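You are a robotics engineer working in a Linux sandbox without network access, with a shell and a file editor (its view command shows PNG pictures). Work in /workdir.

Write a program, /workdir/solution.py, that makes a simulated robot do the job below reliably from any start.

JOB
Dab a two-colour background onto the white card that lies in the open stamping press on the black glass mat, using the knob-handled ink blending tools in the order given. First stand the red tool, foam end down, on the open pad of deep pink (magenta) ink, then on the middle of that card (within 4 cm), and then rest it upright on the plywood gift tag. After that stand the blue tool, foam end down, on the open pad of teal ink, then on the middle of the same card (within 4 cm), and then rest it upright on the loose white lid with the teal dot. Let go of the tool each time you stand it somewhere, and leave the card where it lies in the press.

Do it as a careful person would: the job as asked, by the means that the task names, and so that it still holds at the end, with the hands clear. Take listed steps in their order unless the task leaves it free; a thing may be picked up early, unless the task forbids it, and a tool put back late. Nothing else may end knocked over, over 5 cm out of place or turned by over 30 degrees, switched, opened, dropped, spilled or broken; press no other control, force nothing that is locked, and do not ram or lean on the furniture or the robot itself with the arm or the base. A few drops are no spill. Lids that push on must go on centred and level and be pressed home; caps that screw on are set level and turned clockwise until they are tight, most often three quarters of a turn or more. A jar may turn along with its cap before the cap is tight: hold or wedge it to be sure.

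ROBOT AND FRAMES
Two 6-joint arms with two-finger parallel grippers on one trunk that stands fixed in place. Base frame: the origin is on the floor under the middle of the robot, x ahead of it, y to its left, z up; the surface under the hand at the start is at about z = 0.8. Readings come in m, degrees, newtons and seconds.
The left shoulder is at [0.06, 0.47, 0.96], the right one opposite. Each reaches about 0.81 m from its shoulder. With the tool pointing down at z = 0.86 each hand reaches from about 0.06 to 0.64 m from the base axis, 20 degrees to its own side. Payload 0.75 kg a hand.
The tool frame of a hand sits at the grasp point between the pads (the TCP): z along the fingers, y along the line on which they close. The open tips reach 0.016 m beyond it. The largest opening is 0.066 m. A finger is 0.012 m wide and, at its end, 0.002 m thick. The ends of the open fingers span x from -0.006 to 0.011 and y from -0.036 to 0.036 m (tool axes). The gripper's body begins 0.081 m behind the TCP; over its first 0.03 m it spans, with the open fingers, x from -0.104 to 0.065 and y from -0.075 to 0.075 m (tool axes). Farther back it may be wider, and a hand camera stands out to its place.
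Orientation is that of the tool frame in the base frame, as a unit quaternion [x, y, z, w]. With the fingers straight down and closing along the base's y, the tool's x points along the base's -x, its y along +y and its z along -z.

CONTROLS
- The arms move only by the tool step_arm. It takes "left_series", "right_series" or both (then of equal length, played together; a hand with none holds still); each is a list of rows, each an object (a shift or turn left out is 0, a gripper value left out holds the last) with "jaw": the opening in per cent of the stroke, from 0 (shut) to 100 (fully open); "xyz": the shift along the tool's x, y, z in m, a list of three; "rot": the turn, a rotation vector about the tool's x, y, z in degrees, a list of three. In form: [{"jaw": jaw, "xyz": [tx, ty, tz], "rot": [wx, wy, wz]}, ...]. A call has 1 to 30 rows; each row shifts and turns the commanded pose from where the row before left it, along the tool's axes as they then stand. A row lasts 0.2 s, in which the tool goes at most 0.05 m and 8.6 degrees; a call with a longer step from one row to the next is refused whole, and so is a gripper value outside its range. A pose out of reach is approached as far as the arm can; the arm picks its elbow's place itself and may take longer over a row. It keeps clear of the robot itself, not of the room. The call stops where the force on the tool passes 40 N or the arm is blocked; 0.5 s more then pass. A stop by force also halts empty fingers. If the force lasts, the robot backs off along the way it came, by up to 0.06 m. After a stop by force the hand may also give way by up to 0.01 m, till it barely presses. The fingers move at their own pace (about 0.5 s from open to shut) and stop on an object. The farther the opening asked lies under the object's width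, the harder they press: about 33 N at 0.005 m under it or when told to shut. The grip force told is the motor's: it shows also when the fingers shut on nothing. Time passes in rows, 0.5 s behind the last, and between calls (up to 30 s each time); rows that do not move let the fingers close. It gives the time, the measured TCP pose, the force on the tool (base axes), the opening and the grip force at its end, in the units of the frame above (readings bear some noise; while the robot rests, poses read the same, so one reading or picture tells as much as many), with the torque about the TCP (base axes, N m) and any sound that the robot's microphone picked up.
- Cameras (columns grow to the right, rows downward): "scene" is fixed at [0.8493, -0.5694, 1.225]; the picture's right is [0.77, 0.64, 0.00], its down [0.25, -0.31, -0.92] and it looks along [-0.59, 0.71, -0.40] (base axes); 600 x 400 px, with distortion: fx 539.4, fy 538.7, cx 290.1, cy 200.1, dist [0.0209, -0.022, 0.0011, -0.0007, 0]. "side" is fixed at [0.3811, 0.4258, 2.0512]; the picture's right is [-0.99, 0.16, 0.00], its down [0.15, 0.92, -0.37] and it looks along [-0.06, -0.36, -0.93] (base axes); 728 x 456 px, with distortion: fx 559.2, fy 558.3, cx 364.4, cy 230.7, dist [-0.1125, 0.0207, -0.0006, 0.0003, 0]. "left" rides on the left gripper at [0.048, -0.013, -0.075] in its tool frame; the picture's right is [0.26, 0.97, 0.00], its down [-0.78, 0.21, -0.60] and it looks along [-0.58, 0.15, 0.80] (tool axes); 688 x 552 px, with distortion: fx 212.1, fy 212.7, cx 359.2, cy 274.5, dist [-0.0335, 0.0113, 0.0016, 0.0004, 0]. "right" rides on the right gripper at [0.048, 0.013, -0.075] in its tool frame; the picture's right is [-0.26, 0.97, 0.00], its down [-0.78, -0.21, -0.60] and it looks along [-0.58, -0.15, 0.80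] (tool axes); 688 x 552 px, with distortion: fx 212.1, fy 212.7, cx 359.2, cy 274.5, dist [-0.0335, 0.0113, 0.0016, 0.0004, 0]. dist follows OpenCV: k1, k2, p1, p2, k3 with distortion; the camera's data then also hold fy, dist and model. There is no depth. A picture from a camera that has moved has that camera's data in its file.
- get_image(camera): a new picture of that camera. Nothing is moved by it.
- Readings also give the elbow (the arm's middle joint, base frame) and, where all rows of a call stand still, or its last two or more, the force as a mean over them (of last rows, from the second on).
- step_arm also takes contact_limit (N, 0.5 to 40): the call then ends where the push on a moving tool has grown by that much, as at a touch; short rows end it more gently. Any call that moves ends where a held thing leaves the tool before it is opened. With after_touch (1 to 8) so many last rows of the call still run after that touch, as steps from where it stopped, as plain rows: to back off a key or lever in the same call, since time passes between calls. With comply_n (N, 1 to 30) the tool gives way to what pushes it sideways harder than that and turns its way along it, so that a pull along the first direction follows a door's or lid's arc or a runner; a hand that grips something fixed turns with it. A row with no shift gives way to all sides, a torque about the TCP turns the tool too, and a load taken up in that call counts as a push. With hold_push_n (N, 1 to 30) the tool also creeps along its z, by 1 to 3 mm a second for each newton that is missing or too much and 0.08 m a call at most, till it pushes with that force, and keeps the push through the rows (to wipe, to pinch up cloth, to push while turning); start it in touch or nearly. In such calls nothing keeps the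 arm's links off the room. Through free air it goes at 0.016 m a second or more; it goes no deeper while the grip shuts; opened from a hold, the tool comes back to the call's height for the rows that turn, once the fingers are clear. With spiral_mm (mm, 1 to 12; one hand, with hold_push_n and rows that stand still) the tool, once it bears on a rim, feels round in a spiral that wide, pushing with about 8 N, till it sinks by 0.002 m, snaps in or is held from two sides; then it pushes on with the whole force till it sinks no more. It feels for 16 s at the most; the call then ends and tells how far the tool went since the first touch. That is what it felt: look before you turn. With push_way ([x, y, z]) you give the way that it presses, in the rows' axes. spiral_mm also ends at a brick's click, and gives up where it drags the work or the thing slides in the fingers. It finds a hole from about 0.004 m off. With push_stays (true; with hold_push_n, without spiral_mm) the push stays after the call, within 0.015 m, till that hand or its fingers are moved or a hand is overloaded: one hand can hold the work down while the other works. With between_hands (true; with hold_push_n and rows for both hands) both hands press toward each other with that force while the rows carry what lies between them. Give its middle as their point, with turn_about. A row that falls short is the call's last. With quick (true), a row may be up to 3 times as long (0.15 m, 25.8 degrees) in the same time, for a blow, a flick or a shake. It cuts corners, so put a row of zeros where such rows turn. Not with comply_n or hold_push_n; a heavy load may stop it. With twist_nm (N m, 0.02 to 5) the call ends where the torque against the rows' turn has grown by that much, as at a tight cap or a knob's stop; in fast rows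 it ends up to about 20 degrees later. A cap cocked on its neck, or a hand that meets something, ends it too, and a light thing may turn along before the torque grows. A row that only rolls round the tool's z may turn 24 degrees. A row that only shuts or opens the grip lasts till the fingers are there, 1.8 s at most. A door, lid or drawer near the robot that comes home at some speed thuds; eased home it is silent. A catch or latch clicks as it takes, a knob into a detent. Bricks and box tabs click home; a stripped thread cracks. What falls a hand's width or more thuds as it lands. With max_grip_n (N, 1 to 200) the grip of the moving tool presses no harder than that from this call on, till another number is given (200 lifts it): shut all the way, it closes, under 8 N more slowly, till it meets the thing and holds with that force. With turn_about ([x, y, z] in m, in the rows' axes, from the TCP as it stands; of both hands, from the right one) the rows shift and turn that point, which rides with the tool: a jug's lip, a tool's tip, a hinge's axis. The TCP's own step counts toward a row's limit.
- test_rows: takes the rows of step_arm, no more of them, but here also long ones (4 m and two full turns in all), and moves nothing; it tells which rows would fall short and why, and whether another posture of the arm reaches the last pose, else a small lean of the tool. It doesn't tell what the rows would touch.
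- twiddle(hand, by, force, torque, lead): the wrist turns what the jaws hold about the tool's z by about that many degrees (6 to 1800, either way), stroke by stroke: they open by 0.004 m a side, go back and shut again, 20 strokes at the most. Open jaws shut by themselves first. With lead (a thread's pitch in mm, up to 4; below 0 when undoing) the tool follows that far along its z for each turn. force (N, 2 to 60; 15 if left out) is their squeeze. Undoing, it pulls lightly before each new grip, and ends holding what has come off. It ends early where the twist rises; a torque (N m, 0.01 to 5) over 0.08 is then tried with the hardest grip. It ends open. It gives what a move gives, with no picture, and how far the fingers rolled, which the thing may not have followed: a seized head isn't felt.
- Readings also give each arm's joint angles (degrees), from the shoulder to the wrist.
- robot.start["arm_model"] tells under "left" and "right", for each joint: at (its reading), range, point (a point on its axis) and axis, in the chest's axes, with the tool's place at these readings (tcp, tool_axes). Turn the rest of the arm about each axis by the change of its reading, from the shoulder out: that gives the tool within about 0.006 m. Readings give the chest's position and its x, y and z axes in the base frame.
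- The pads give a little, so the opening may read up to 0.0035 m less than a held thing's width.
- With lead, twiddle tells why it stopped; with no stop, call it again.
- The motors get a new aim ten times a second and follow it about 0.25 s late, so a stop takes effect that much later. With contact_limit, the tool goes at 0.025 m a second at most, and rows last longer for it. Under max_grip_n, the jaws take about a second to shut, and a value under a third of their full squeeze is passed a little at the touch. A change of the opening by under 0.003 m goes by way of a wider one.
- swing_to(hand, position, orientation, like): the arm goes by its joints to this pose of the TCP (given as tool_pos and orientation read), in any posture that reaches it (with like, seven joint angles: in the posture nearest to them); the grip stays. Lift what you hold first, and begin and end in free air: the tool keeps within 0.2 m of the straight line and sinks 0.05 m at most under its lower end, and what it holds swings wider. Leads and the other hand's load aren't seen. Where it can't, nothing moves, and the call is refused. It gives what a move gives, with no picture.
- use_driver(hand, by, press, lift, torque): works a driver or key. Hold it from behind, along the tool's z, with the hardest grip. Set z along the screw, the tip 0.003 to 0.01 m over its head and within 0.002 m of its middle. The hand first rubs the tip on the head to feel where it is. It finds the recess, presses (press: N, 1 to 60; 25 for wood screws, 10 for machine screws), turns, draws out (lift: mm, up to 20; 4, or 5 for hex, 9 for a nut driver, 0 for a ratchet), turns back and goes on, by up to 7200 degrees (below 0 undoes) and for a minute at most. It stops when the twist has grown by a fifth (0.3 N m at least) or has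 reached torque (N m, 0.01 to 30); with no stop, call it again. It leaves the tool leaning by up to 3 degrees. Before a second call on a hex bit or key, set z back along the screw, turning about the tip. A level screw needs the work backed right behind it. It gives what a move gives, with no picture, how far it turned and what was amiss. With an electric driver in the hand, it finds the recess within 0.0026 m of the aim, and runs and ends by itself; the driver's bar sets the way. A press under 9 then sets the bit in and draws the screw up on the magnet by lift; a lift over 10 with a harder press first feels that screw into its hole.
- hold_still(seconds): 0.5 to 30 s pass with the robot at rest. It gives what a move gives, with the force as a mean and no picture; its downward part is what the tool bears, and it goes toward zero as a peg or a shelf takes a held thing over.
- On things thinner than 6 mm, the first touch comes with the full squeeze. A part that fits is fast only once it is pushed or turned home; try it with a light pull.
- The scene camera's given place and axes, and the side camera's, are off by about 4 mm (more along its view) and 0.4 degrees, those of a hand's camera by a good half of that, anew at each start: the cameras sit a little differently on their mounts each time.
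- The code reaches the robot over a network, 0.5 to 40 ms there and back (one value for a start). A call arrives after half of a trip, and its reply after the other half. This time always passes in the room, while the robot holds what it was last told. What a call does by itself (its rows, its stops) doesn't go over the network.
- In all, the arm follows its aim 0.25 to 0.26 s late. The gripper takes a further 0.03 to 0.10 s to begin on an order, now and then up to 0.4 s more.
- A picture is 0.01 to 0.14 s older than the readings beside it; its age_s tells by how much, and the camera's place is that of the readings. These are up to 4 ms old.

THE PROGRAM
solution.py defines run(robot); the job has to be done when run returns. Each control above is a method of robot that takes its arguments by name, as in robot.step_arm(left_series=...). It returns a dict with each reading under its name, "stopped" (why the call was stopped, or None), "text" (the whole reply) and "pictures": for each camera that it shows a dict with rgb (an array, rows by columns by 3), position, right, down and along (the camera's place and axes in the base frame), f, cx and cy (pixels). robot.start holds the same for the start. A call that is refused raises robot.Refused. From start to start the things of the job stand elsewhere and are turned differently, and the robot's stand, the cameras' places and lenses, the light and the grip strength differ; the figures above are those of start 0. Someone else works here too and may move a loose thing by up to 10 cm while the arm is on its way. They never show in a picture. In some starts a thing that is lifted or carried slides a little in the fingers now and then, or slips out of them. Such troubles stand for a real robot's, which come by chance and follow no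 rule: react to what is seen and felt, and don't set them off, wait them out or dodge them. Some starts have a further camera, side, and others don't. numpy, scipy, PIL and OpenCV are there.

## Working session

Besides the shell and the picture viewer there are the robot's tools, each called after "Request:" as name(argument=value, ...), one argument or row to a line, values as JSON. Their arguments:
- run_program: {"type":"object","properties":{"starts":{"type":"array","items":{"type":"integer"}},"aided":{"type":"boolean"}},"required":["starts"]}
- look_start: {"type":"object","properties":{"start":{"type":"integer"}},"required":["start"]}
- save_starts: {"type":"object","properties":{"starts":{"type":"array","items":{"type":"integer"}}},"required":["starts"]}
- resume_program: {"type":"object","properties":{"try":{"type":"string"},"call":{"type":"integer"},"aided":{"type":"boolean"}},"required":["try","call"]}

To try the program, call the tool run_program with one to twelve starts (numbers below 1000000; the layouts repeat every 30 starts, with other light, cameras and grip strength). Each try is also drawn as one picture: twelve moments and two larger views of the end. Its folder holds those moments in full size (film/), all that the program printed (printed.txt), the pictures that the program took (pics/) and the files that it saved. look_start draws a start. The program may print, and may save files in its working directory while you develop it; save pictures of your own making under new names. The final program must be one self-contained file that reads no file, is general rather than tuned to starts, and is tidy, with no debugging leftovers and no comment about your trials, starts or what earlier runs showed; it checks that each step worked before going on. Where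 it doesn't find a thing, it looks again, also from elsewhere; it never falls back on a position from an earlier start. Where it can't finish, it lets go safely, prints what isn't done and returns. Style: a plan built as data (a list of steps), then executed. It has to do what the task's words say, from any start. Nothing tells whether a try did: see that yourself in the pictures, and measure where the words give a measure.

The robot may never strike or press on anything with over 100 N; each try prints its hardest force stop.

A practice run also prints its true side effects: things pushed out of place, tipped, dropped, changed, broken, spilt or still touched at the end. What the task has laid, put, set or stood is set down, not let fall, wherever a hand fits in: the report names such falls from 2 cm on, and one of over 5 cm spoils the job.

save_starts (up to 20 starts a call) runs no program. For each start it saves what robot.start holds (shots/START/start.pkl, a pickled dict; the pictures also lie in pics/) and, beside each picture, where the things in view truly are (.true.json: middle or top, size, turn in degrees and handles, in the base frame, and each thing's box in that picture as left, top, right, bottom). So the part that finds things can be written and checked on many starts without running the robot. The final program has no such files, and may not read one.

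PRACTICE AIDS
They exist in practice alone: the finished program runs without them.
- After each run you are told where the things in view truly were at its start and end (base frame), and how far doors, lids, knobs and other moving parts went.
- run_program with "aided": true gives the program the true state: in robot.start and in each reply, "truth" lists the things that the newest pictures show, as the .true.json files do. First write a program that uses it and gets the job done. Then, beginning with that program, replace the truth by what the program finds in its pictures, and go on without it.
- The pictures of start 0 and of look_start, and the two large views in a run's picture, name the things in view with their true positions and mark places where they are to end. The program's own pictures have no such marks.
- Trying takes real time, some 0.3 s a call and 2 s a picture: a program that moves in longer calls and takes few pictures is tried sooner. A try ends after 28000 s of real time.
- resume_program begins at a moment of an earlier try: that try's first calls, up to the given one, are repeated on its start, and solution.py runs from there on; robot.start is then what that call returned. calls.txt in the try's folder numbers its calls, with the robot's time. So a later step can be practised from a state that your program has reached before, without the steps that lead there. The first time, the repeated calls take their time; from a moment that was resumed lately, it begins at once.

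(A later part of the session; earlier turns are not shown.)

Request:
run_program(
  starts=[961138,818792,61632,59851,97788,799885,344647,651440,841096,83524,858864,60347],
  aided=false,
)

```text
start 961138: the program ran to its end; ended at 205 s after 154 calls; force stops 0; side effects: none; picture: runs/046_start961138/film.png
truly, at the start (base frame, m): ink blending tool middle [0.41, 0.181, 0.835], turned 43.0 degrees; pink ink pad middle [0.425, 0.093, 0.809], turned 82.0 degrees; card panel middle [0.667, 0.184, 0.81], its own corners [[0.596, 0.236, 0.81], [0.598, 0.127, 0.81], [0.739, 0.131, 0.81], [0.737, 0.24, 0.81]], 100% lying open; plywood gift tag middle [0.419, -0.093, 0.801], turned -180.0 degrees; ink blending tool middle [0.306, 0.212, 0.835], turned -8.0 degrees; teal ink pad middle [0.288, 0.114, 0.809], turned -92.0 degrees; teal ink pad lid middle [0.3, -0.08, 0.806], turned -90.0 degrees; grey ink pad lid middle [0.529, -0.072, 0.82], turned 2.0 degrees; grey ink pad middle [0.529, -0.072, 0.814], turned 2.0 degrees; masking tape strip middle [0.642, 0.076, 0.813], turned -90.0 degrees; background stamp middle [0.67, -0.064, 0.817], turned -89.0 degrees
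truly, at the end (base frame, m): ink blending tool middle [0.42, -0.093, 0.838], turned 28.0 degrees; pink ink pad middle [0.425, 0.093, 0.809], turned 82.0 degrees; card panel middle [0.667, 0.184, 0.81], its own corners [[0.595, 0.237, 0.81], [0.598, 0.128, 0.81], [0.739, 0.131, 0.81], [0.736, 0.24, 0.81]], 100% lying open; plywood gift tag middle [0.419, -0.093, 0.801], turned -180.0 degrees; ink blending tool middle [0.302, -0.082, 0.848], turned -19.0 degrees; teal ink pad middle [0.288, 0.114, 0.809], turned -92.0 degrees; teal ink pad lid middle [0.3, -0.08, 0.806], turned -90.0 degrees; grey ink pad lid middle [0.529, -0.072, 0.82], turned 2.0 degrees; cleaning cloth middle [0.405, -0.674, 0.803], its own corners [[0.296, -0.577, 0.803], [0.305, -0.772, 0.803], [0.501, -0.764, 0.806], [0.493, -0.57, 0.803]], 100% lying open; grey ink pad middle [0.529, -0.072, 0.814], turned 2.0 degrees; masking tape strip middle [0.642, 0.076, 0.813], turned -90.0 degrees; scrap paper sheet middle [0.697, 0.163, 0.809], its own corners [[0.588, 0.245, 0.809], [0.589, 0.079, 0.809], [0.806, 0.08, 0.809], [0.805, 0.246, 0.809]], 100% lying open; stamping press middle [0.698, 0.16, 0.812], turned -90.0 degrees; lilac ink pad middle [0.659, 0.346, 0.814], turned -105.0 degrees; glass craft mat middle [0.708, 0.106, 0.802], turned -90.0 degrees
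truly, parts that move: stamping press lid turns from 0 (shut) to 181 (open) degrees: 181 at the start, 181 to 181 on the way, 181 at the end

start 818792: the program ran to its end; ended at 208 s after 152 calls; force stops 0; side effects: none; picture: runs/046_start818792/film.png
truly, at the start (base frame, m): ink blending tool middle [0.457, 0.155, 0.835], turned -67.0 degrees; pink ink pad middle [0.417, 0.046, 0.809], turned 28.0 degrees; card panel middle [0.667, 0.184, 0.81], its own corners [[0.596, 0.236, 0.81], [0.598, 0.127, 0.81], [0.739, 0.131, 0.81], [0.737, 0.24, 0.81]], 100% lying open; plywood gift tag middle [0.401, -0.217, 0.801], turned 119.0 degrees; ink blending tool middle [0.303, 0.242, 0.835], turned -11.0 degrees; teal ink pad middle [0.284, 0.084, 0.809], turned -93.0 degrees; teal ink pad lid middle [0.3, -0.08, 0.806], turned -90.0 degrees; grey ink pad lid middle [0.529, -0.072, 0.82], turned 2.0 degrees; grey ink pad middle [0.529, -0.072, 0.814], turned 2.0 degrees; lilac ink pad middle [0.659, 0.346, 0.814], turned -105.0 degrees; masking tape strip middle [0.642, 0.076, 0.813], turned -90.0 degrees; stamping press middle [0.698, 0.16, 0.812], turned -90.0 degrees; scrap paper sheet middle [0.698, 0.162, 0.809], its own corners [[0.589, 0.244, 0.809], [0.59, 0.079, 0.809], [0.807, 0.08, 0.809], [0.806, 0.245, 0.809]], 100% lying open; glass craft mat middle [0.708, 0.106, 0.802], turned -90.0 degrees; background stamp middle [0.67, -0.064, 0.817], turned -89.0 degrees; stamping press lid middle [0.699, -0.046, 0.812], turned to 181.0 degrees (shut 0.0, open 181.0)
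truly, at the end (base frame, m): ink blending tool middle [0.402, -0.219, 0.838], turned -91.0 degrees; pink ink pad middle [0.417, 0.046, 0.809], turned 28.0 degrees; card panel middle [0.668, 0.185, 0.81], its own corners [[0.596, 0.238, 0.81], [0.599, 0.129, 0.81], [0.74, 0.132, 0.81], [0.737, 0.241, 0.81]], 100% lying open; plywood gift tag middle [0.402, -0.218, 0.801], turned 119.0 degrees; ink blending tool middle [0.302, -0.081, 0.848], turned -33.0 degrees; teal ink pad middle [0.284, 0.084, 0.809], turned -93.0 degrees; teal ink pad lid middle [0.3, -0.08, 0.806], turned -90.0 degrees; grey ink pad lid middle [0.529, -0.072, 0.82], turned 2.0 degrees; cleaning cloth middle [0.405, -0.674, 0.803], its own corners [[0.296, -0.577, 0.803], [0.305, -0.772, 0.803], [0.501, -0.764, 0.806], [0.493, -0.57, 0.803]], 100% lying open; grey ink pad middle [0.529, -0.072, 0.814], turned 2.0 degrees; masking tape strip middle [0.642, 0.076, 0.813], turned -90.0 degrees; stamping press middle [0.698, 0.16, 0.812], turned -90.0 degrees; scrap paper sheet middle [0.698, 0.163, 0.809], its own corners [[0.589, 0.245, 0.809], [0.59, 0.079, 0.809], [0.807, 0.08, 0.809], [0.806, 0.246, 0.809]], 100% lying open; lilac ink pad middle [0.659, 0.346, 0.814], turned -105.0 degrees; glass craft mat middle [0.708, 0.106, 0.802], turned -90.0 degrees
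truly, parts that move: stamping press lid turns from 0 (shut) to 181 (open) degrees: 181 at the start, 181 to 181 on the way, 181 at the end

start 61632: the program ran to its end; ended at 212 s after 152 calls; force stops 0; side effects: none; picture: runs/046_start61632/film.png
truly, at the start (base frame, m): ink blending tool middle [0.449, 0.157, 0.835], turned -120.0 degrees; pink ink pad middle [0.425, 0.066, 0.809], turned -97.0 degrees; card panel middle [0.667, 0.184, 0.81], its own corners [[0.596, 0.237, 0.81], [0.598, 0.128, 0.81], [0.739, 0.131, 0.81], [0.737, 0.24, 0.81]], 100% lying open; plywood gift tag middle [0.437, -0.209, 0.801], turned 88.0 degrees; ink blending tool middle [0.261, 0.18, 0.835], turned -14.0 degrees; teal ink pad middle [0.27, 0.059, 0.809], turned 90.0 degrees; teal ink pad lid middle [0.3, -0.08, 0.806], turned -90.0 degrees; grey ink pad lid middle [0.529, -0.072, 0.82], turned 2.0 degrees; grey ink pad middle [0.529, -0.072, 0.814], turned 2.0 degrees; background stamp middle [0.67, -0.063, 0.817], turned -89.0 degrees; masking tape strip middle [0.642, 0.076, 0.813], turned -90.0 degrees; stamping press lid middle [0.699, -0.046, 0.812], turned to 181.0 degrees (shut 0.0, open 181.0); foam pad middle [0.699, -0.055, 0.807], its own corners [[0.586, 0.023, 0.807], [0.594, -0.143, 0.806], [0.812, -0.132, 0.807], [0.804, 0.033, 0.807]], 100% lying open; spare card panel middle [0.62, -0.35, 0.8], its own corners [[0.553, -0.292, 0.8], [0.547, -0.4, 0.8], [0.687, -0.408, 0.8], [0.693, -0.3, 0.8]], 100% lying open; scrap paper sheet middle [0.698, 0.162, 0.809], its own corners [[0.589, 0.244, 0.809], [0.59, 0.079, 0.809], [0.807, 0.08, 0.809], [0.806, 0.246, 0.809]], 100% lying open; stamping press middle [0.698, 0.16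, 0.812], turned -90.0 degrees
truly, at the end (base frame, m): ink blending tool middle [0.438, -0.21, 0.838], turned -145.0 degrees; pink ink pad middle [0.426, 0.066, 0.809], turned -97.0 degrees; card panel middle [0.668, 0.184, 0.81], its own corners [[0.596, 0.237, 0.81], [0.599, 0.128, 0.81], [0.74, 0.131, 0.81], [0.737, 0.24, 0.81]], 100% lying open; plywood gift tag middle [0.437, -0.209, 0.801], turned 88.0 degrees; ink blending tool middle [0.301, -0.083, 0.848], turned -34.0 degrees; teal ink pad middle [0.27, 0.059, 0.809], turned 90.0 degrees; teal ink pad lid middle [0.3, -0.08, 0.806], turned -90.0 degrees; grey ink pad lid middle [0.529, -0.072, 0.82], turned 2.0 degrees; cleaning cloth middle [0.405, -0.674, 0.803], its own corners [[0.296, -0.577, 0.803], [0.305, -0.772, 0.803], [0.502, -0.764, 0.806], [0.493, -0.57, 0.803]], 100% lying open; grey ink pad middle [0.529, -0.072, 0.814], turned 2.0 degrees; masking tape strip middle [0.642, 0.076, 0.813], turned -90.0 degrees; stamping press middle [0.698, 0.16, 0.812], turned -90.0 degrees; scrap paper sheet middle [0.699, 0.163, 0.809], its own corners [[0.589, 0.245, 0.809], [0.59, 0.079, 0.809], [0.808, 0.081, 0.809], [0.807, 0.246, 0.809]], 100% lying open; lilac ink pad middle [0.659, 0.346, 0.814], turned -105.0 degrees; glass craft mat middle [0.708, 0.107, 0.802], turned -90.0 degrees; background stamp middle [0.67, -0.063, 0.817], turned -89.0 degrees
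truly, parts that move: stamping press lid turns from 0 (shut) to 181 (open) degrees: 181 at the start, 181 to 181 on the way, 181 at the end

start 59851: the program ran to its end; ended at 206 s after 151 calls; force stops 0; side effects: none; picture: runs/046_start59851/film.png
truly, at the start (base frame, m): ink blending tool middle [0.45, 0.249, 0.835], turned 31.0 degrees; pink ink pad middle [0.456, 0.141, 0.809], turned -168.0 degrees; card panel middle [0.717, 0.234, 0.81], its own corners [[0.646, 0.287, 0.81], [0.648, 0.178, 0.81], [0.789, 0.181, 0.81], [0.787, 0.29, 0.81]], 100% lying open; plywood gift tag middle [0.465, -0.006, 0.801], turned 26.0 degrees; ink blending tool middle [0.357, 0.275, 0.835], turned 61.0 degrees; teal ink pad middle [0.333, 0.119, 0.809], turned -82.0 degrees; teal ink pad lid middle [0.35, -0.03, 0.806], turned -90.0 degrees; grey ink pad lid middle [0.579, -0.022, 0.82], turned 2.0 degrees; grey ink pad middle [0.579, -0.022, 0.814], turned 2.0 degrees; masking tape strip middle [0.692, 0.126, 0.813], turned -90.0 degrees; lilac ink pad middle [0.709, 0.396, 0.814], turned -105.0 degrees; background stamp middle [0.72, -0.013, 0.817], turned -89.0 degrees; stamping press middle [0.748, 0.21, 0.812], turned -90.0 degrees; scrap paper sheet middle [0.748, 0.212, 0.809], its own corners [[0.639, 0.294, 0.809], [0.64, 0.129, 0.809], [0.857, 0.13, 0.809], [0.856, 0.296, 0.809]], 100% lying open
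truly, at the end (base frame, m): ink blending tool middle [0.464, -0.009, 0.838], turned 5.0 degrees; pink ink pad middle [0.456, 0.141, 0.809], turned -168.0 degrees; card panel middle [0.718, 0.234, 0.81], its own corners [[0.646, 0.287, 0.81], [0.649, 0.178, 0.81], [0.79, 0.182, 0.81], [0.787, 0.291, 0.81]], 100% lying open; plywood gift tag middle [0.465, -0.006, 0.801], turned 26.0 degrees; ink blending tool middle [0.349, -0.032, 0.848], turned 23.0 degrees; teal ink pad middle [0.333, 0.119, 0.809], turned -82.0 degrees; teal ink pad lid middle [0.35, -0.03, 0.806], turned -90.0 degrees; grey ink pad lid middle [0.579, -0.022, 0.82], turned 2.0 degrees; grey ink pad middle [0.579, -0.022, 0.814], turned 2.0 degrees; cleaning cloth middle [0.455, -0.624, 0.803], its own corners [[0.346, -0.527, 0.803], [0.355, -0.722, 0.803], [0.552, -0.714, 0.806], [0.543, -0.52, 0.803]], 100% lying open; masking tape strip middle [0.692, 0.126, 0.813], turned -90.0 degrees
truly, parts that move: stamping press lid turns from 0 (shut) to 181 (open) degrees: 181 at the start, 181 to 181 on the way, 181 at the end

start 97788: the program ran to its end; ended at 242 s after 177 calls; force stops 0; side effects: none; picture: runs/046_start97788/film.png
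truly, at the start (base frame, m): ink blending tool middle [0.475, 0.16, 0.835], turned -88.0 degrees; pink ink pad middle [0.481, -0.041, 0.809], turned 3.0 degrees; card panel middle [0.717, 0.184, 0.81], its own corners [[0.646, 0.236, 0.81], [0.648, 0.127, 0.81], [0.789, 0.131, 0.81], [0.787, 0.24, 0.81]], 100% lying open; plywood gift tag middle [0.404, -0.202, 0.801], turned 63.0 degrees; ink blending tool middle [0.359, 0.217, 0.835], turned -83.0 degrees; teal ink pad middle [0.356, 0.111, 0.809], turned 175.0 degrees; teal ink pad lid middle [0.35, -0.08, 0.806], turned -90.0 degrees; grey ink pad lid middle [0.579, -0.072, 0.82], turned 2.0 degrees; grey ink pad middle [0.579, -0.072, 0.814], turned 2.0 degrees
truly, at the end (base frame, m): ink blending tool middle [0.404, -0.204, 0.838], turned -120.0 degrees; pink ink pad middle [0.481, -0.041, 0.809], turned 3.0 degrees; card panel middle [0.718, 0.184, 0.81], its own corners [[0.646, 0.237, 0.81], [0.648, 0.128, 0.81], [0.789, 0.131, 0.81], [0.787, 0.24, 0.81]], 100% lying open; plywood gift tag middle [0.404, -0.202, 0.801], turned 63.0 degrees; ink blending tool middle [0.352, -0.08, 0.848], turned -111.0 degrees; teal ink pad middle [0.356, 0.111, 0.809], turned 175.0 degrees; teal ink pad lid middle [0.35, -0.08, 0.806], turned -90.0 degrees; cleaning cloth middle [0.455, -0.674, 0.803], its own corners [[0.346, -0.577, 0.803], [0.355, -0.772, 0.803], [0.551, -0.764, 0.806], [0.543, -0.57, 0.803]], 100% lying open; grey ink pad lid middle [0.579, -0.072, 0.82], turned 2.0 degrees; grey ink pad middle [0.579, -0.072, 0.814], turned 2.0 degrees; masking tape strip middle [0.692, 0.076, 0.813], turned -90.0 degrees
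truly, parts that move: stamping press lid turns from 0 (shut) to 181 (open) degrees: 181 at the start, 181 to 181 on the way, 181 at the end; tools drawer slides from 0 (shut) to 340 (open) mm: 0 at the start, 0 to 0 on the way, 0 at the end

start 799885: the program ran to its end; ended at 203 s after 150 calls; force stops 0; side effects: none; picture: runs/046_start799885/film.png
truly, at the start (base frame, m): ink blending tool middle [0.38, 0.143, 0.835], turned -138.0 degrees; pink ink pad middle [0.444, 0.035, 0.809], turned 11.0 degrees; card panel middle [0.667, 0.134, 0.81], its own corners [[0.596, 0.186, 0.81], [0.598, 0.077, 0.81], [0.739, 0.081, 0.81], [0.737, 0.19, 0.81]], 100% lying open; plywood gift tag middle [0.419, -0.173, 0.801], turned -36.0 degrees; ink blending tool middle [0.273, 0.139, 0.835], turned -81.0 degrees; teal ink pad middle [0.272, -0.025, 0.809], turned -90.0 degrees; teal ink pad lid middle [0.3, -0.13, 0.806], turned -90.0 degrees; grey ink pad lid middle [0.529, -0.122, 0.82], turned 2.0 degrees; grey ink pad middle [0.529, -0.122, 0.814], turned 2.0 degrees; masking tape strip middle [0.642, 0.026, 0.813], turned -90.0 degrees; stamping press middle [0.698, 0.11, 0.812], turned -90.0 degrees; lilac ink pad middle [0.659, 0.296, 0.814], turned -105.0 degrees; scrap paper sheet middle [0.698, 0.112, 0.809], its own corners [[0.589, 0.194, 0.809], [0.59, 0.029, 0.809], [0.807, 0.03, 0.809], [0.806, 0.195, 0.809]], 100% lying open; glass craft mat middle [0.708, 0.056, 0.802], turned -90.0 degrees
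truly, at the end (base frame, m): ink blending tool middle [0.42, -0.173, 0.838], turned -152.0 degrees; pink ink pad middle [0.444, 0.035, 0.809], turned 11.0 degrees; card panel middle [0.668, 0.134, 0.81], its own corners [[0.596, 0.187, 0.81], [0.598, 0.078, 0.81], [0.739, 0.081, 0.81], [0.737, 0.19, 0.81]], 100% lying open; plywood gift tag middle [0.419, -0.173, 0.801], turned -36.0 degrees; ink blending tool middle [0.301, -0.132, 0.848], turned -79.0 degrees; teal ink pad middle [0.272, -0.025, 0.809], turned -90.0 degrees; teal ink pad lid middle [0.3, -0.13, 0.806], turned -90.0 degrees; masking tape strip middle [0.642, 0.026, 0.813], turned -90.0 degrees; cleaning cloth middle [0.405, -0.724, 0.803], its own corners [[0.296, -0.627, 0.803], [0.305, -0.822, 0.803], [0.501, -0.814, 0.806], [0.493, -0.62, 0.803]], 100% lying open; lilac ink pad middle [0.659, 0.296, 0.814], turned -105.0 degrees; grey ink pad lid middle [0.529, -0.122, 0.82], turned 2.0 degrees; grey ink pad middle [0.529, -0.122, 0.814], turned 2.0 degrees; stamping press middle [0.698, 0.11, 0.812], turned -90.0 degrees; scrap paper sheet middle [0.698, 0.113, 0.809], its own corners [[0.589, 0.195, 0.809], [0.59, 0.029, 0.809], [0.807, 0.03, 0.809], [0.806, 0.196, 0.809]], 100% lying open; glass craft mat middle [0.708, 0.056, 0.802], turned -90.0 degrees
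truly, parts that move: stamping press lid turns from 0 (shut) to 181 (open) degrees: 181 at the start, 181 to 181 on the way, 181 at the end

start 344647: the program ran to its end; ended at 208 s after 152 calls; force stops 0; side effects: none; picture: runs/046_start344647/film.png
truly, at the start (base frame, m): ink blending tool middle [0.469, 0.143, 0.835], turned -92.0 degrees; pink ink pad middle [0.474, 0.038, 0.809], turned -169.0 degrees; card panel middle [0.717, 0.184, 0.81], its own corners [[0.646, 0.236, 0.81], [0.648, 0.127, 0.81], [0.789, 0.131, 0.81], [0.787, 0.24, 0.81]], 100% lying open; plywood gift tag middle [0.469, -0.11, 0.801], turned -162.0 degrees; ink blending tool middle [0.317, 0.183, 0.835], turned -33.0 degrees; teal ink pad middle [0.344, 0.036, 0.809], turned 178.0 degrees; teal ink pad lid middle [0.35, -0.08, 0.806], turned -90.0 degrees; grey ink pad lid middle [0.579, -0.072, 0.82], turned 2.0 degrees; grey ink pad middle [0.579, -0.072, 0.814], turned 2.0 degrees
truly, at the end (base frame, m): ink blending tool middle [0.472, -0.113, 0.838], turned -112.0 degrees; pink ink pad middle [0.469, 0.04, 0.809], turned -170.0 degrees; card panel middle [0.718, 0.184, 0.81], its own corners [[0.646, 0.237, 0.81], [0.649, 0.128, 0.81], [0.789, 0.131, 0.81], [0.787, 0.24, 0.81]], 100% lying open; plywood gift tag middle [0.469, -0.11, 0.801], turned -162.0 degrees; ink blending tool middle [0.35, -0.082, 0.848], turned -44.0 degrees; teal ink pad middle [0.344, 0.036, 0.809], turned 178.0 degrees; teal ink pad lid middle [0.35, -0.08, 0.806], turned -90.0 degrees; grey ink pad lid middle [0.579, -0.072, 0.82], turned 2.0 degrees; cleaning cloth middle [0.455, -0.674, 0.803], its own corners [[0.346, -0.577, 0.803], [0.355, -0.772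, 0.803], [0.551, -0.764, 0.806], [0.543, -0.57, 0.803]], 100% lying open; grey ink pad middle [0.579, -0.072, 0.814], turned 2.0 degrees; masking tape strip middle [0.692, 0.076, 0.813], turned -90.0 degrees
truly, parts that move: stamping press lid turns from 0 (shut) to 181 (open) degrees: 181 at the start, 181 to 181 on the way, 181 at the end

start 651440: the program ran to its end; ended at 216 s after 157 calls; force stops 0; side effects: none; picture: runs/046_start651440/film.png
truly, at the start (base frame, m): ink blending tool middle [0.511, 0.181, 0.835], turned -17.0 degrees; pink ink pad middle [0.483, 0.06, 0.809], turned 100.0 degrees; card panel middle [0.717, 0.184, 0.81], its own corners [[0.646, 0.236, 0.81], [0.648, 0.127, 0.81], [0.789, 0.131, 0.81], [0.787, 0.24, 0.81]], 100% lying open; plywood gift tag middle [0.454, -0.155, 0.801], turned -113.0 degrees; ink blending tool middle [0.358, 0.227, 0.835], turned -51.0 degrees; teal ink pad middle [0.321, 0.078, 0.809], turned 13.0 degrees; teal ink pad lid middle [0.35, -0.08, 0.806], turned -90.0 degrees; grey ink pad lid middle [0.579, -0.072, 0.82], turned 2.0 degrees; grey ink pad middle [0.579, -0.072, 0.814], turned 2.0 degrees; background stamp middle [0.72, -0.064, 0.817], turned -89.0 degrees; spare card panel middle [0.67, -0.35, 0.8], its own corners [[0.603, -0.293, 0.8], [0.597, -0.4, 0.8], [0.737, -0.408, 0.8], [0.743, -0.3, 0.8]], 100% lying open; masking tape strip middle [0.692, 0.076, 0.813], turned -90.0 degrees; stamping press lid middle [0.749, -0.046, 0.812], turned to 181.0 degrees (shut 0.0, open 181.0); foam pad middle [0.749, -0.055, 0.807], its own corners [[0.636, 0.023, 0.807], [0.644, -0.143, 0.806], [0.862, -0.133, 0.807], [0.854, 0.033, 0.807]], 100% lying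 open
truly, at the end (base frame, m): ink blending tool middle [0.454, -0.156, 0.838], turned -39.0 degrees; pink ink pad middle [0.483, 0.06, 0.809], turned 100.0 degrees; card panel middle [0.717, 0.183, 0.81], its own corners [[0.645, 0.236, 0.81], [0.648, 0.127, 0.81], [0.789, 0.13, 0.81], [0.786, 0.239, 0.81]], 100% lying open; plywood gift tag middle [0.454, -0.155, 0.801], turned -113.0 degrees; ink blending tool middle [0.353, -0.082, 0.848], turned -71.0 degrees; teal ink pad middle [0.321, 0.078, 0.809], turned 13.0 degrees; teal ink pad lid middle [0.35, -0.08, 0.806], turned -90.0 degrees; grey ink pad lid middle [0.579, -0.072, 0.82], turned 2.0 degrees; cleaning cloth middle [0.455, -0.674, 0.803], its own corners [[0.346, -0.577, 0.803], [0.355, -0.772, 0.803], [0.551, -0.764, 0.806], [0.543, -0.57, 0.803]], 100% lying open; grey ink pad middle [0.579, -0.072, 0.814], turned 2.0 degrees; masking tape strip middle [0.692, 0.076, 0.813], turned -90.0 degrees
truly, parts that move: stamping press lid turns from 0 (shut) to 181 (open) degrees: 181 at the start, 181 to 181 on the way, 181 at the end

start 841096: the program ran to its end; ended at 204 s after 152 calls; force stops 0; side effects: none; picture: runs/046_start841096/film.png
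truly, at the start (base frame, m): ink blending tool middle [0.471, 0.173, 0.835], turned -86.0 degrees; pink ink pad middle [0.412, 0.051, 0.809], turned -2.0 degrees; card panel middle [0.667, 0.184, 0.81], its own corners [[0.596, 0.237, 0.81], [0.598, 0.128, 0.81], [0.739, 0.131, 0.81], [0.737, 0.24, 0.81]], 100% lying open; plywood gift tag middle [0.427, -0.121, 0.801], turned 30.0 degrees; ink blending tool middle [0.307, 0.25, 0.835], turned 99.0 degrees; teal ink pad middle [0.308, 0.098, 0.809], turned 174.0 degrees; teal ink pad lid middle [0.3, -0.08, 0.806], turned -90.0 degrees; grey ink pad lid middle [0.529, -0.072, 0.82], turned 2.0 degrees; grey ink pad middle [0.529, -0.072, 0.814], turned 2.0 degrees; lilac ink pad middle [0.659, 0.346, 0.814], turned -105.0 degrees; masking tape strip middle [0.642, 0.076, 0.813], turned -90.0 degrees; background stamp middle [0.67, -0.063, 0.817], turned -89.0 degrees; stamping press middle [0.698, 0.16, 0.812], turned -90.0 degrees; scrap paper sheet middle [0.698, 0.162, 0.809], its own corners [[0.589, 0.244, 0.809], [0.59, 0.079, 0.809], [0.807, 0.08, 0.809], [0.806, 0.246, 0.809]], 100% lying open
truly, at the end (base frame, m): ink blending tool middle [0.428, -0.122, 0.838], turned -94.0 degrees; pink ink pad middle [0.412, 0.051, 0.809], turned -2.0 degrees; card panel middle [0.668, 0.185, 0.81], its own corners [[0.596, 0.237, 0.81], [0.598, 0.128, 0.81], [0.739, 0.132, 0.81], [0.737, 0.241, 0.81]], 100% lying open; plywood gift tag middle [0.427, -0.121, 0.801], turned 30.0 degrees; ink blending tool middle [0.302, -0.081, 0.848], turned 85.0 degrees; teal ink pad middle [0.308, 0.098, 0.809], turned 174.0 degrees; teal ink pad lid middle [0.3, -0.08, 0.806], turned -90.0 degrees; grey ink pad lid middle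 [0.529, -0.072, 0.82], turned 2.0 degrees; cleaning cloth middle [0.405, -0.674, 0.803], its own corners [[0.296, -0.577, 0.803], [0.305, -0.772, 0.803], [0.502, -0.764, 0.806], [0.493, -0.57, 0.803]], 100% lying open; grey ink pad middle [0.529, -0.072, 0.814], turned 2.0 degrees; masking tape strip middle [0.642, 0.076, 0.813], turned -90.0 degrees; scrap paper sheet middle [0.698, 0.163, 0.809], its own corners [[0.589, 0.245, 0.809], [0.59, 0.079, 0.809], [0.807, 0.08, 0.809], [0.806, 0.246, 0.809]], 100% lying open; stamping press middle [0.698, 0.16, 0.812], turned -90.0 degrees; lilac ink pad middle [0.659, 0.346, 0.814], turned -105.0 degrees; glass craft mat middle [0.708, 0.106, 0.802], turned -90.0 degrees
truly, parts that move: stamping press lid turns from 0 (shut) to 181 (open) degrees: 181 at the start, 181 to 181 on the way, 181 at the end

start 83524: the program ran to its end; ended at 196 s after 148 calls; force stops 0; side effects: none; picture: runs/046_start83524/film.png
truly, at the start (base frame, m): ink blending tool middle [0.455, 0.194, 0.835], turned 94.0 degrees; pink ink pad middle [0.441, 0.099, 0.809], turned -5.0 degrees; card panel middle [0.667, 0.184, 0.81], its own corners [[0.596, 0.236, 0.81], [0.598, 0.127, 0.81], [0.739, 0.131, 0.81], [0.737, 0.24, 0.81]], 100% lying open; plywood gift tag middle [0.447, -0.058, 0.801], turned -92.0 degrees; ink blending tool middle [0.33, 0.258, 0.835], turned 28.0 degrees; teal ink pad middle [0.276, 0.055, 0.809], turned 69.0 degrees; teal ink pad lid middle [0.3, -0.08, 0.806], turned -90.0 degrees; grey ink pad lid middle [0.529, -0.072, 0.82], turned 2.0 degrees; lilac ink pad middle [0.659, 0.346, 0.814], turned -105.0 degrees; grey ink pad middle [0.529, -0.072, 0.814], turned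 2.0 degrees; stamping press middle [0.698, 0.16, 0.812], turned -90.0 degrees; scrap paper sheet middle [0.698, 0.162, 0.809], its own corners [[0.589, 0.244, 0.809], [0.59, 0.079, 0.809], [0.807, 0.08, 0.809], [0.806, 0.245, 0.809]], 100% lying open; masking tape strip middle [0.642, 0.076, 0.813], turned -90.0 degrees; glass craft mat middle [0.708, 0.106, 0.802], turned -90.0 degrees; lilac ink pad lid middle [0.778, 0.355, 0.811], turned -91.0 degrees
truly, at the end (base frame, m): ink blending tool middle [0.445, -0.058, 0.838], turned 78.0 degrees; pink ink pad middle [0.441, 0.099, 0.809], turned -5.0 degrees; card panel middle [0.667, 0.183, 0.81], its own corners [[0.595, 0.236, 0.81], [0.598, 0.127, 0.81], [0.739, 0.13, 0.81], [0.736, 0.239, 0.81]], 100% lying open; plywood gift tag middle [0.447, -0.058, 0.801], turned -92.0 degrees; ink blending tool middle [0.301, -0.081, 0.848], turned 7.0 degrees; teal ink pad middle [0.276, 0.055, 0.809], turned 69.0 degrees; teal ink pad lid middle [0.3, -0.08, 0.806], turned -90.0 degrees; grey ink pad lid middle [0.529, -0.072, 0.82], turned 2.0 degrees; cleaning cloth middle [0.405, -0.674, 0.803], its own corners [[0.296, -0.577, 0.803], [0.305, -0.772, 0.803], [0.501, -0.764, 0.806], [0.493, -0.57, 0.803]], 100% lying open; grey ink pad middle [0.529, -0.072, 0.814], turned 2.0 degrees; masking tape strip middle [0.642, 0.076, 0.813], turned -90.0 degrees; scrap paper sheet middle [0.698, 0.161, 0.809], its own corners [[0.588, 0.243, 0.809], [0.589, 0.078, 0.809], [0.807, 0.079, 0.809], [0.806, 0.245, 0.809]], 100% lying open; stamping press middle [0.698, 0.16, 0.812], turned -90.0 degrees; lilac ink pad middle [0.659, 0.346, 0.814], turned -105.0 degrees; glass craft mat middle [0.708, 0.106, 0.802], turned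 -90.0 degrees
truly, parts that move: stamping press lid turns from 0 (shut) to 181 (open) degrees: 181 at the start, 181 to 181 on the way, 181 at the end

start 858864: the program ran to its end; ended at 208 s after 152 calls; force stops 0; side effects: none; picture: runs/046_start858864/film.png
truly, at the start (base frame, m): ink blending tool middle [0.425, 0.15, 0.835], turned -90.0 degrees; pink ink pad middle [0.425, 0.067, 0.809], turned -106.0 degrees; card panel middle [0.667, 0.134, 0.81], its own corners [[0.596, 0.187, 0.81], [0.598, 0.078, 0.81], [0.739, 0.081, 0.81], [0.737, 0.19, 0.81]], 100% lying open; plywood gift tag middle [0.427, -0.061, 0.801], turned 136.0 degrees; ink blending tool middle [0.357, 0.174, 0.835], turned 45.0 degrees; teal ink pad middle [0.266, 0.028, 0.809], turned -168.0 degrees; teal ink pad lid middle [0.3, -0.13, 0.806], turned -90.0 degrees; grey ink pad lid middle [0.529, -0.122, 0.82], turned 2.0 degrees; grey ink pad middle [0.529, -0.122, 0.814], turned 2.0 degrees; masking tape strip middle [0.642, 0.026, 0.813], turned -90.0 degrees; background stamp middle [0.67, -0.113, 0.817], turned -89.0 degrees; stamping press lid middle [0.699, -0.096, 0.812], turned to 181.0 degrees (shut 0.0, open 181.0); foam pad middle [0.699, -0.105, 0.807], its own corners [[0.586, -0.027, 0.807], [0.594, -0.193, 0.806], [0.812, -0.182, 0.807], [0.804, -0.017, 0.807]], 100% lying open; glass craft mat middle [0.708, 0.056, 0.802], turned -90.0 degrees; scrap paper sheet middle [0.698, 0.112, 0.809], its own corners [[0.589, 0.194, 0.809], [0.59, 0.029, 0.809], [0.807, 0.03, 0.809], [0.806, 0.196, 0.809]], 100% lying open; stamping press middle [0.698, 0.11, 0.812], turned -90.0 degrees
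truly, at the end (base frame, m): ink blending tool middle [0.429, -0.064, 0.838], turned -99.0 degrees; pink ink pad middle [0.425, 0.067, 0.809], turned -106.0 degrees; card panel middle [0.667, 0.133, 0.81], its own corners [[0.595, 0.186, 0.81], [0.598, 0.077, 0.81], [0.739, 0.08, 0.81], [0.736, 0.189, 0.81]], 100% lying open; plywood gift tag middle [0.427, -0.061, 0.801], turned 136.0 degrees; ink blending tool middle [0.301, -0.13, 0.848], turned 37.0 degrees; teal ink pad middle [0.266, 0.028, 0.809], turned -168.0 degrees; teal ink pad lid middle [0.3, -0.13, 0.806], turned -90.0 degrees; masking tape strip middle [0.642, 0.026, 0.813], turned -90.0 degrees; cleaning cloth middle [0.405, -0.724, 0.803], its own corners [[0.296, -0.627, 0.803], [0.305, -0.822, 0.803], [0.502, -0.814, 0.806], [0.493, -0.62, 0.803]], 100% lying open; lilac ink pad middle [0.659, 0.296, 0.814], turned -105.0 degrees; grey ink pad lid middle [0.529, -0.122, 0.82], turned 2.0 degrees; grey ink pad middle [0.529, -0.122, 0.814], turned 2.0 degrees; stamping press middle [0.698, 0.11, 0.812], turned -90.0 degrees; scrap paper sheet middle [0.698, 0.112, 0.809], its own corners [[0.588, 0.194, 0.809], [0.59, 0.028, 0.809], [0.807, 0.03, 0.809], [0.806, 0.195, 0.809]], 100% lying open; glass craft mat middle [0.708, 0.056, 0.802], turned -90.0 degrees
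truly, parts that move: stamping press lid turns from 0 (shut) to 181 (open) degrees: 181 at the start, 181 to 181 on the way, 181 at the end

start 60347: the program ran to its end; ended at 200 s after 150 calls; force stops 0; side effects: none; picture: runs/046_start60347/film.png
truly, at the start (base frame, m): ink blending tool middle [0.454, 0.228, 0.835], turned -89.0 degrees; pink ink pad middle [0.434, 0.025, 0.809], turned -172.0 degrees; card panel middle [0.667, 0.184, 0.81], its own corners [[0.596, 0.237, 0.81], [0.598, 0.128, 0.81], [0.739, 0.131, 0.81], [0.737, 0.24, 0.81]], 100% lying open; plywood gift tag middle [0.431, -0.11, 0.801], turned -60.0 degrees; ink blending tool middle [0.342, 0.242, 0.835], turned 178.0 degrees; teal ink pad middle [0.278, 0.083, 0.809], turned 126.0 degrees; teal ink pad lid middle [0.3, -0.08, 0.806], turned -90.0 degrees; grey ink pad lid middle [0.529, -0.072, 0.82], turned 2.0 degrees; grey ink pad middle [0.529, -0.072, 0.814], turned 2.0 degrees; background stamp middle [0.67, -0.063, 0.817], turned -89.0 degrees; masking tape strip middle [0.642, 0.076, 0.813], turned -90.0 degrees; stamping press lid middle [0.699, -0.046, 0.812], turned to 181.0 degrees (shut 0.0, open 181.0); foam pad middle [0.699, -0.055, 0.807], its own corners [[0.586, 0.023, 0.807], [0.594, -0.143, 0.806], [0.812, -0.132, 0.807], [0.804, 0.033, 0.807]], 100% lying open; spare card panel middle [0.62, -0.35, 0.8], its own corners [[0.553, -0.292, 0.8], [0.547, -0.4, 0.8], [0.687, -0.408, 0.8], [0.693, -0.3, 0.8]], 100% lying open
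truly, at the end (base frame, m): ink blending tool middle [0.432, -0.11, 0.838], turned -115.0 degrees; pink ink pad middle [0.434, 0.025, 0.809], turned -173.0 degrees; card panel middle [0.668, 0.184, 0.81], its own corners [[0.596, 0.237, 0.81], [0.598, 0.128, 0.81], [0.739, 0.131, 0.81], [0.737, 0.24, 0.81]], 100% lying open; plywood gift tag middle [0.431, -0.11, 0.801], turned -60.0 degrees; ink blending tool middle [0.3, -0.082, 0.848], turned 153.0 degrees; teal ink pad middle [0.278, 0.083, 0.809], turned 126.0 degrees; teal ink pad lid middle [0.3, -0.08, 0.806], turned -90.0 degrees; cleaning cloth middle [0.405, -0.674, 0.803], its own corners [[0.296, -0.577, 0.803], [0.305, -0.772, 0.803], [0.502, -0.764, 0.806], [0.493, -0.57, 0.803]], 100% lying open; grey ink pad lid middle [0.529, -0.072, 0.82], turned 2.0 degrees; masking tape strip middle [0.642, 0.076, 0.813], turned -90.0 degrees; grey ink pad middle [0.529, -0.072, 0.814], turned 2.0 degrees; stamping press middle [0.698, 0.16, 0.812], turned -90.0 degrees; scrap paper sheet middle [0.698, 0.163, 0.809], its own corners [[0.589, 0.245, 0.809], [0.59, 0.079, 0.809], [0.807, 0.081, 0.809], [0.806, 0.246, 0.809]], 100% lying open; lilac ink pad middle [0.659, 0.346, 0.814], turned -105.0 degrees; glass craft mat middle [0.708, 0.107, 0.802], turned -90.0 degrees
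truly, parts that move: stamping press lid turns from 0 (shut) to 181 (open) degrees: 181 at the start, 181 to 181 on the way, 181 at the end
```

```bash
cd /workdir
cmp solution.py v/final_d.py && echo same; cat runs/046*/printed.txt | wc -c; python3 inks.py 046 | cut -c1-30; python3 dabs.py 046 >/dev/null
python3 - <<'E'
import glob,cv2,numpy as np,re
rows=[]
for d in sorted(glob.glob('runs/046*')):
    calls=[l.split()[-1] for l in open(d+'/calls.txt') if l.strip()]; fs=sorted(glob.glob(d+'/pics/*left.png'))[1:]
    looks=[i for i,c in enumerate(calls) if c=='get_image']; assert len(looks)==len(fs),(d,len(looks),len(fs))
    # a release is the only run of exactly four moves between two pictures that follows a lowering
    t=[float(l.split()[1]) for l in open(d+'/calls.txt') if l.strip()]
    sel=[k for k in range(1,len(looks)) if looks[k]-looks[k-1]==5 and t[looks[k-1]+1]-t[looks[k-1]]<1.3]
    ims=[cv2.resize(cv2.imread(fs[k])[40:260,250:470],(150,150),interpolation=cv2.INTER_AREA) for k in sel][:7]
    print(d,len(sel)); ims+=[ims[0]*0]*(7-len(ims)); r=np.hstack(ims); cv2.putText(r,d[14:],(3,14),0,.5,(0,255,255),1); rows.append(r)
cv2.imwrite('v/b.png',np.vstack(rows[:6])); cv2.imwrite('v/c.png',np.vstack(rows[6:]))
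E
```

```text
same
0
046_start344647   [1.07 1.2 ] 
046_start59851    [1.11 1.33] 
046_start60347    [0.81 0.86] 
046_start61632    [1.   1.37] 
046_start651440   [1.15 0.55] 
046_start799885   [1.09 1.4 ] 
046_start818792   [1.17 1.37] 
046_start83524    [1.11 1.35] 
046_start841096   [1.22 1.34] 
046_start858864   [1.26 1.18] 
046_start961138   [1.25 1.42] 
046_start97788    [1.25 1.41] 
runs/046_start344647 6
runs/046_start59851 6
runs/046_start60347 6
runs/046_start61632 6
runs/046_start651440 6
runs/046_start799885 6
runs/046_start818792 6
runs/046_start83524 6
runs/046_start841096 6
runs/046_start858864 6
runs/046_start961138 6
runs/046_start97788 7
```

View /workdir/v/a.png

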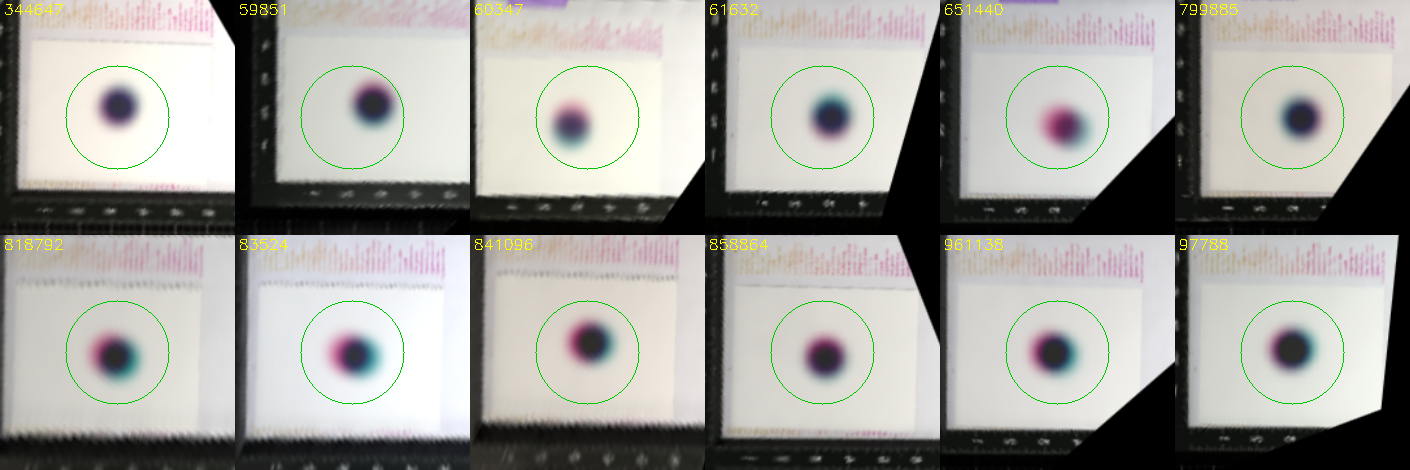

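View /workdir/v/b.png

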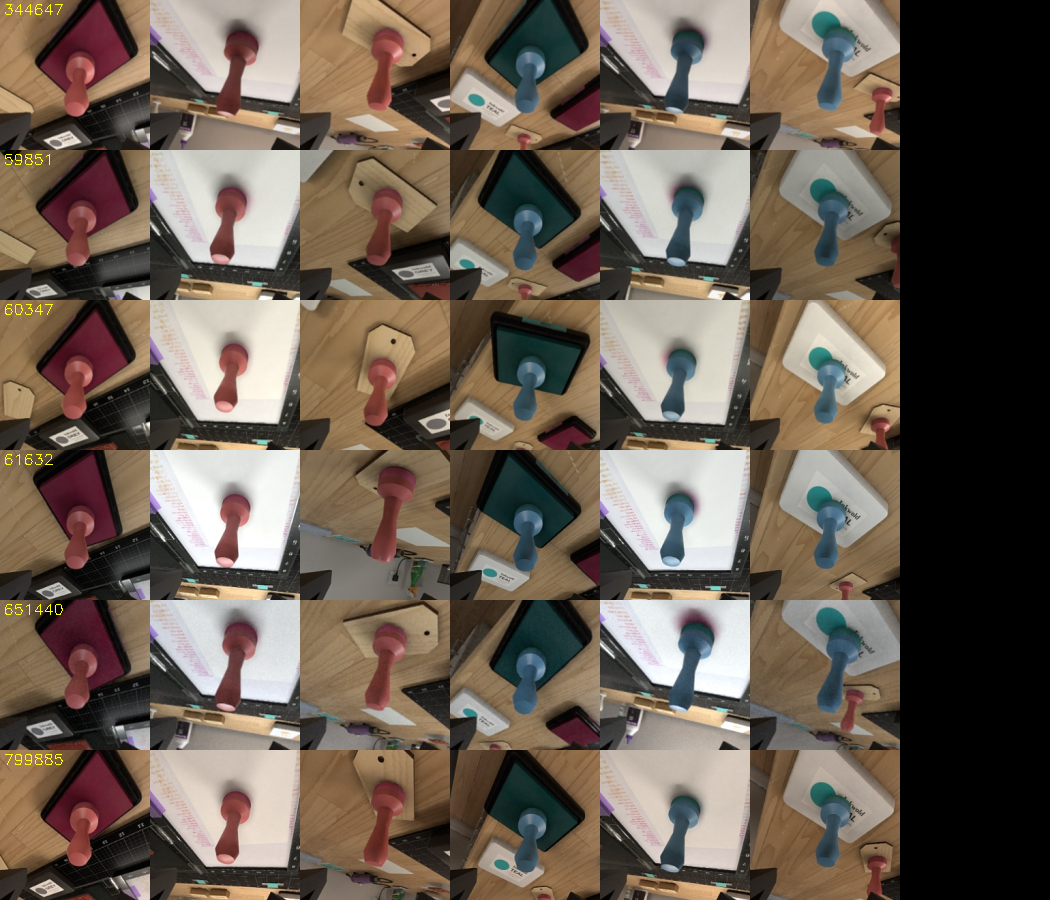

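View /workdir/v/c.png

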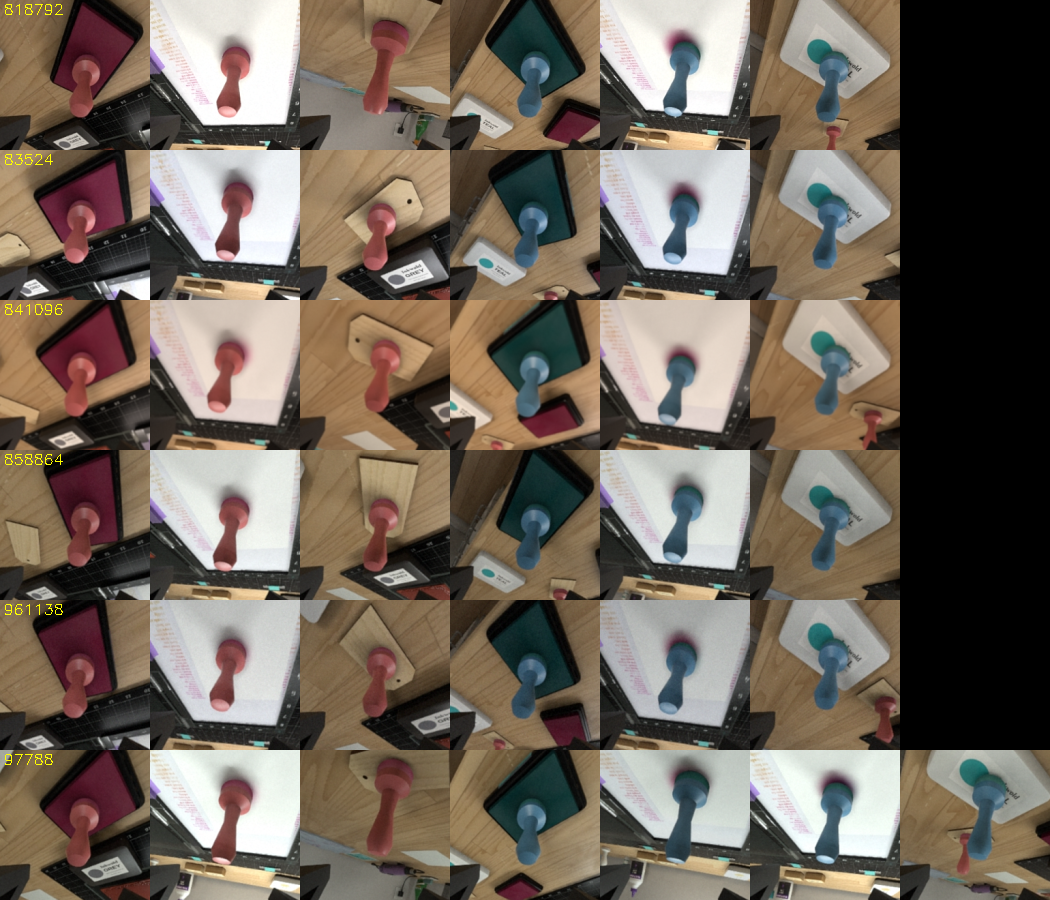

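```bash
cd /workdir && cmp solution.py v/final_d.py && echo identical && python3 -m py_compile solution.py && echo compiles && wc -l solution.py && (grep -nE "truth|open\(|pickle|imwrite|np\.load|\.save\(" solution.py || echo "no truth / file use")
```

```text
identical
compiles
1041 solution.py
no truth / file use
```

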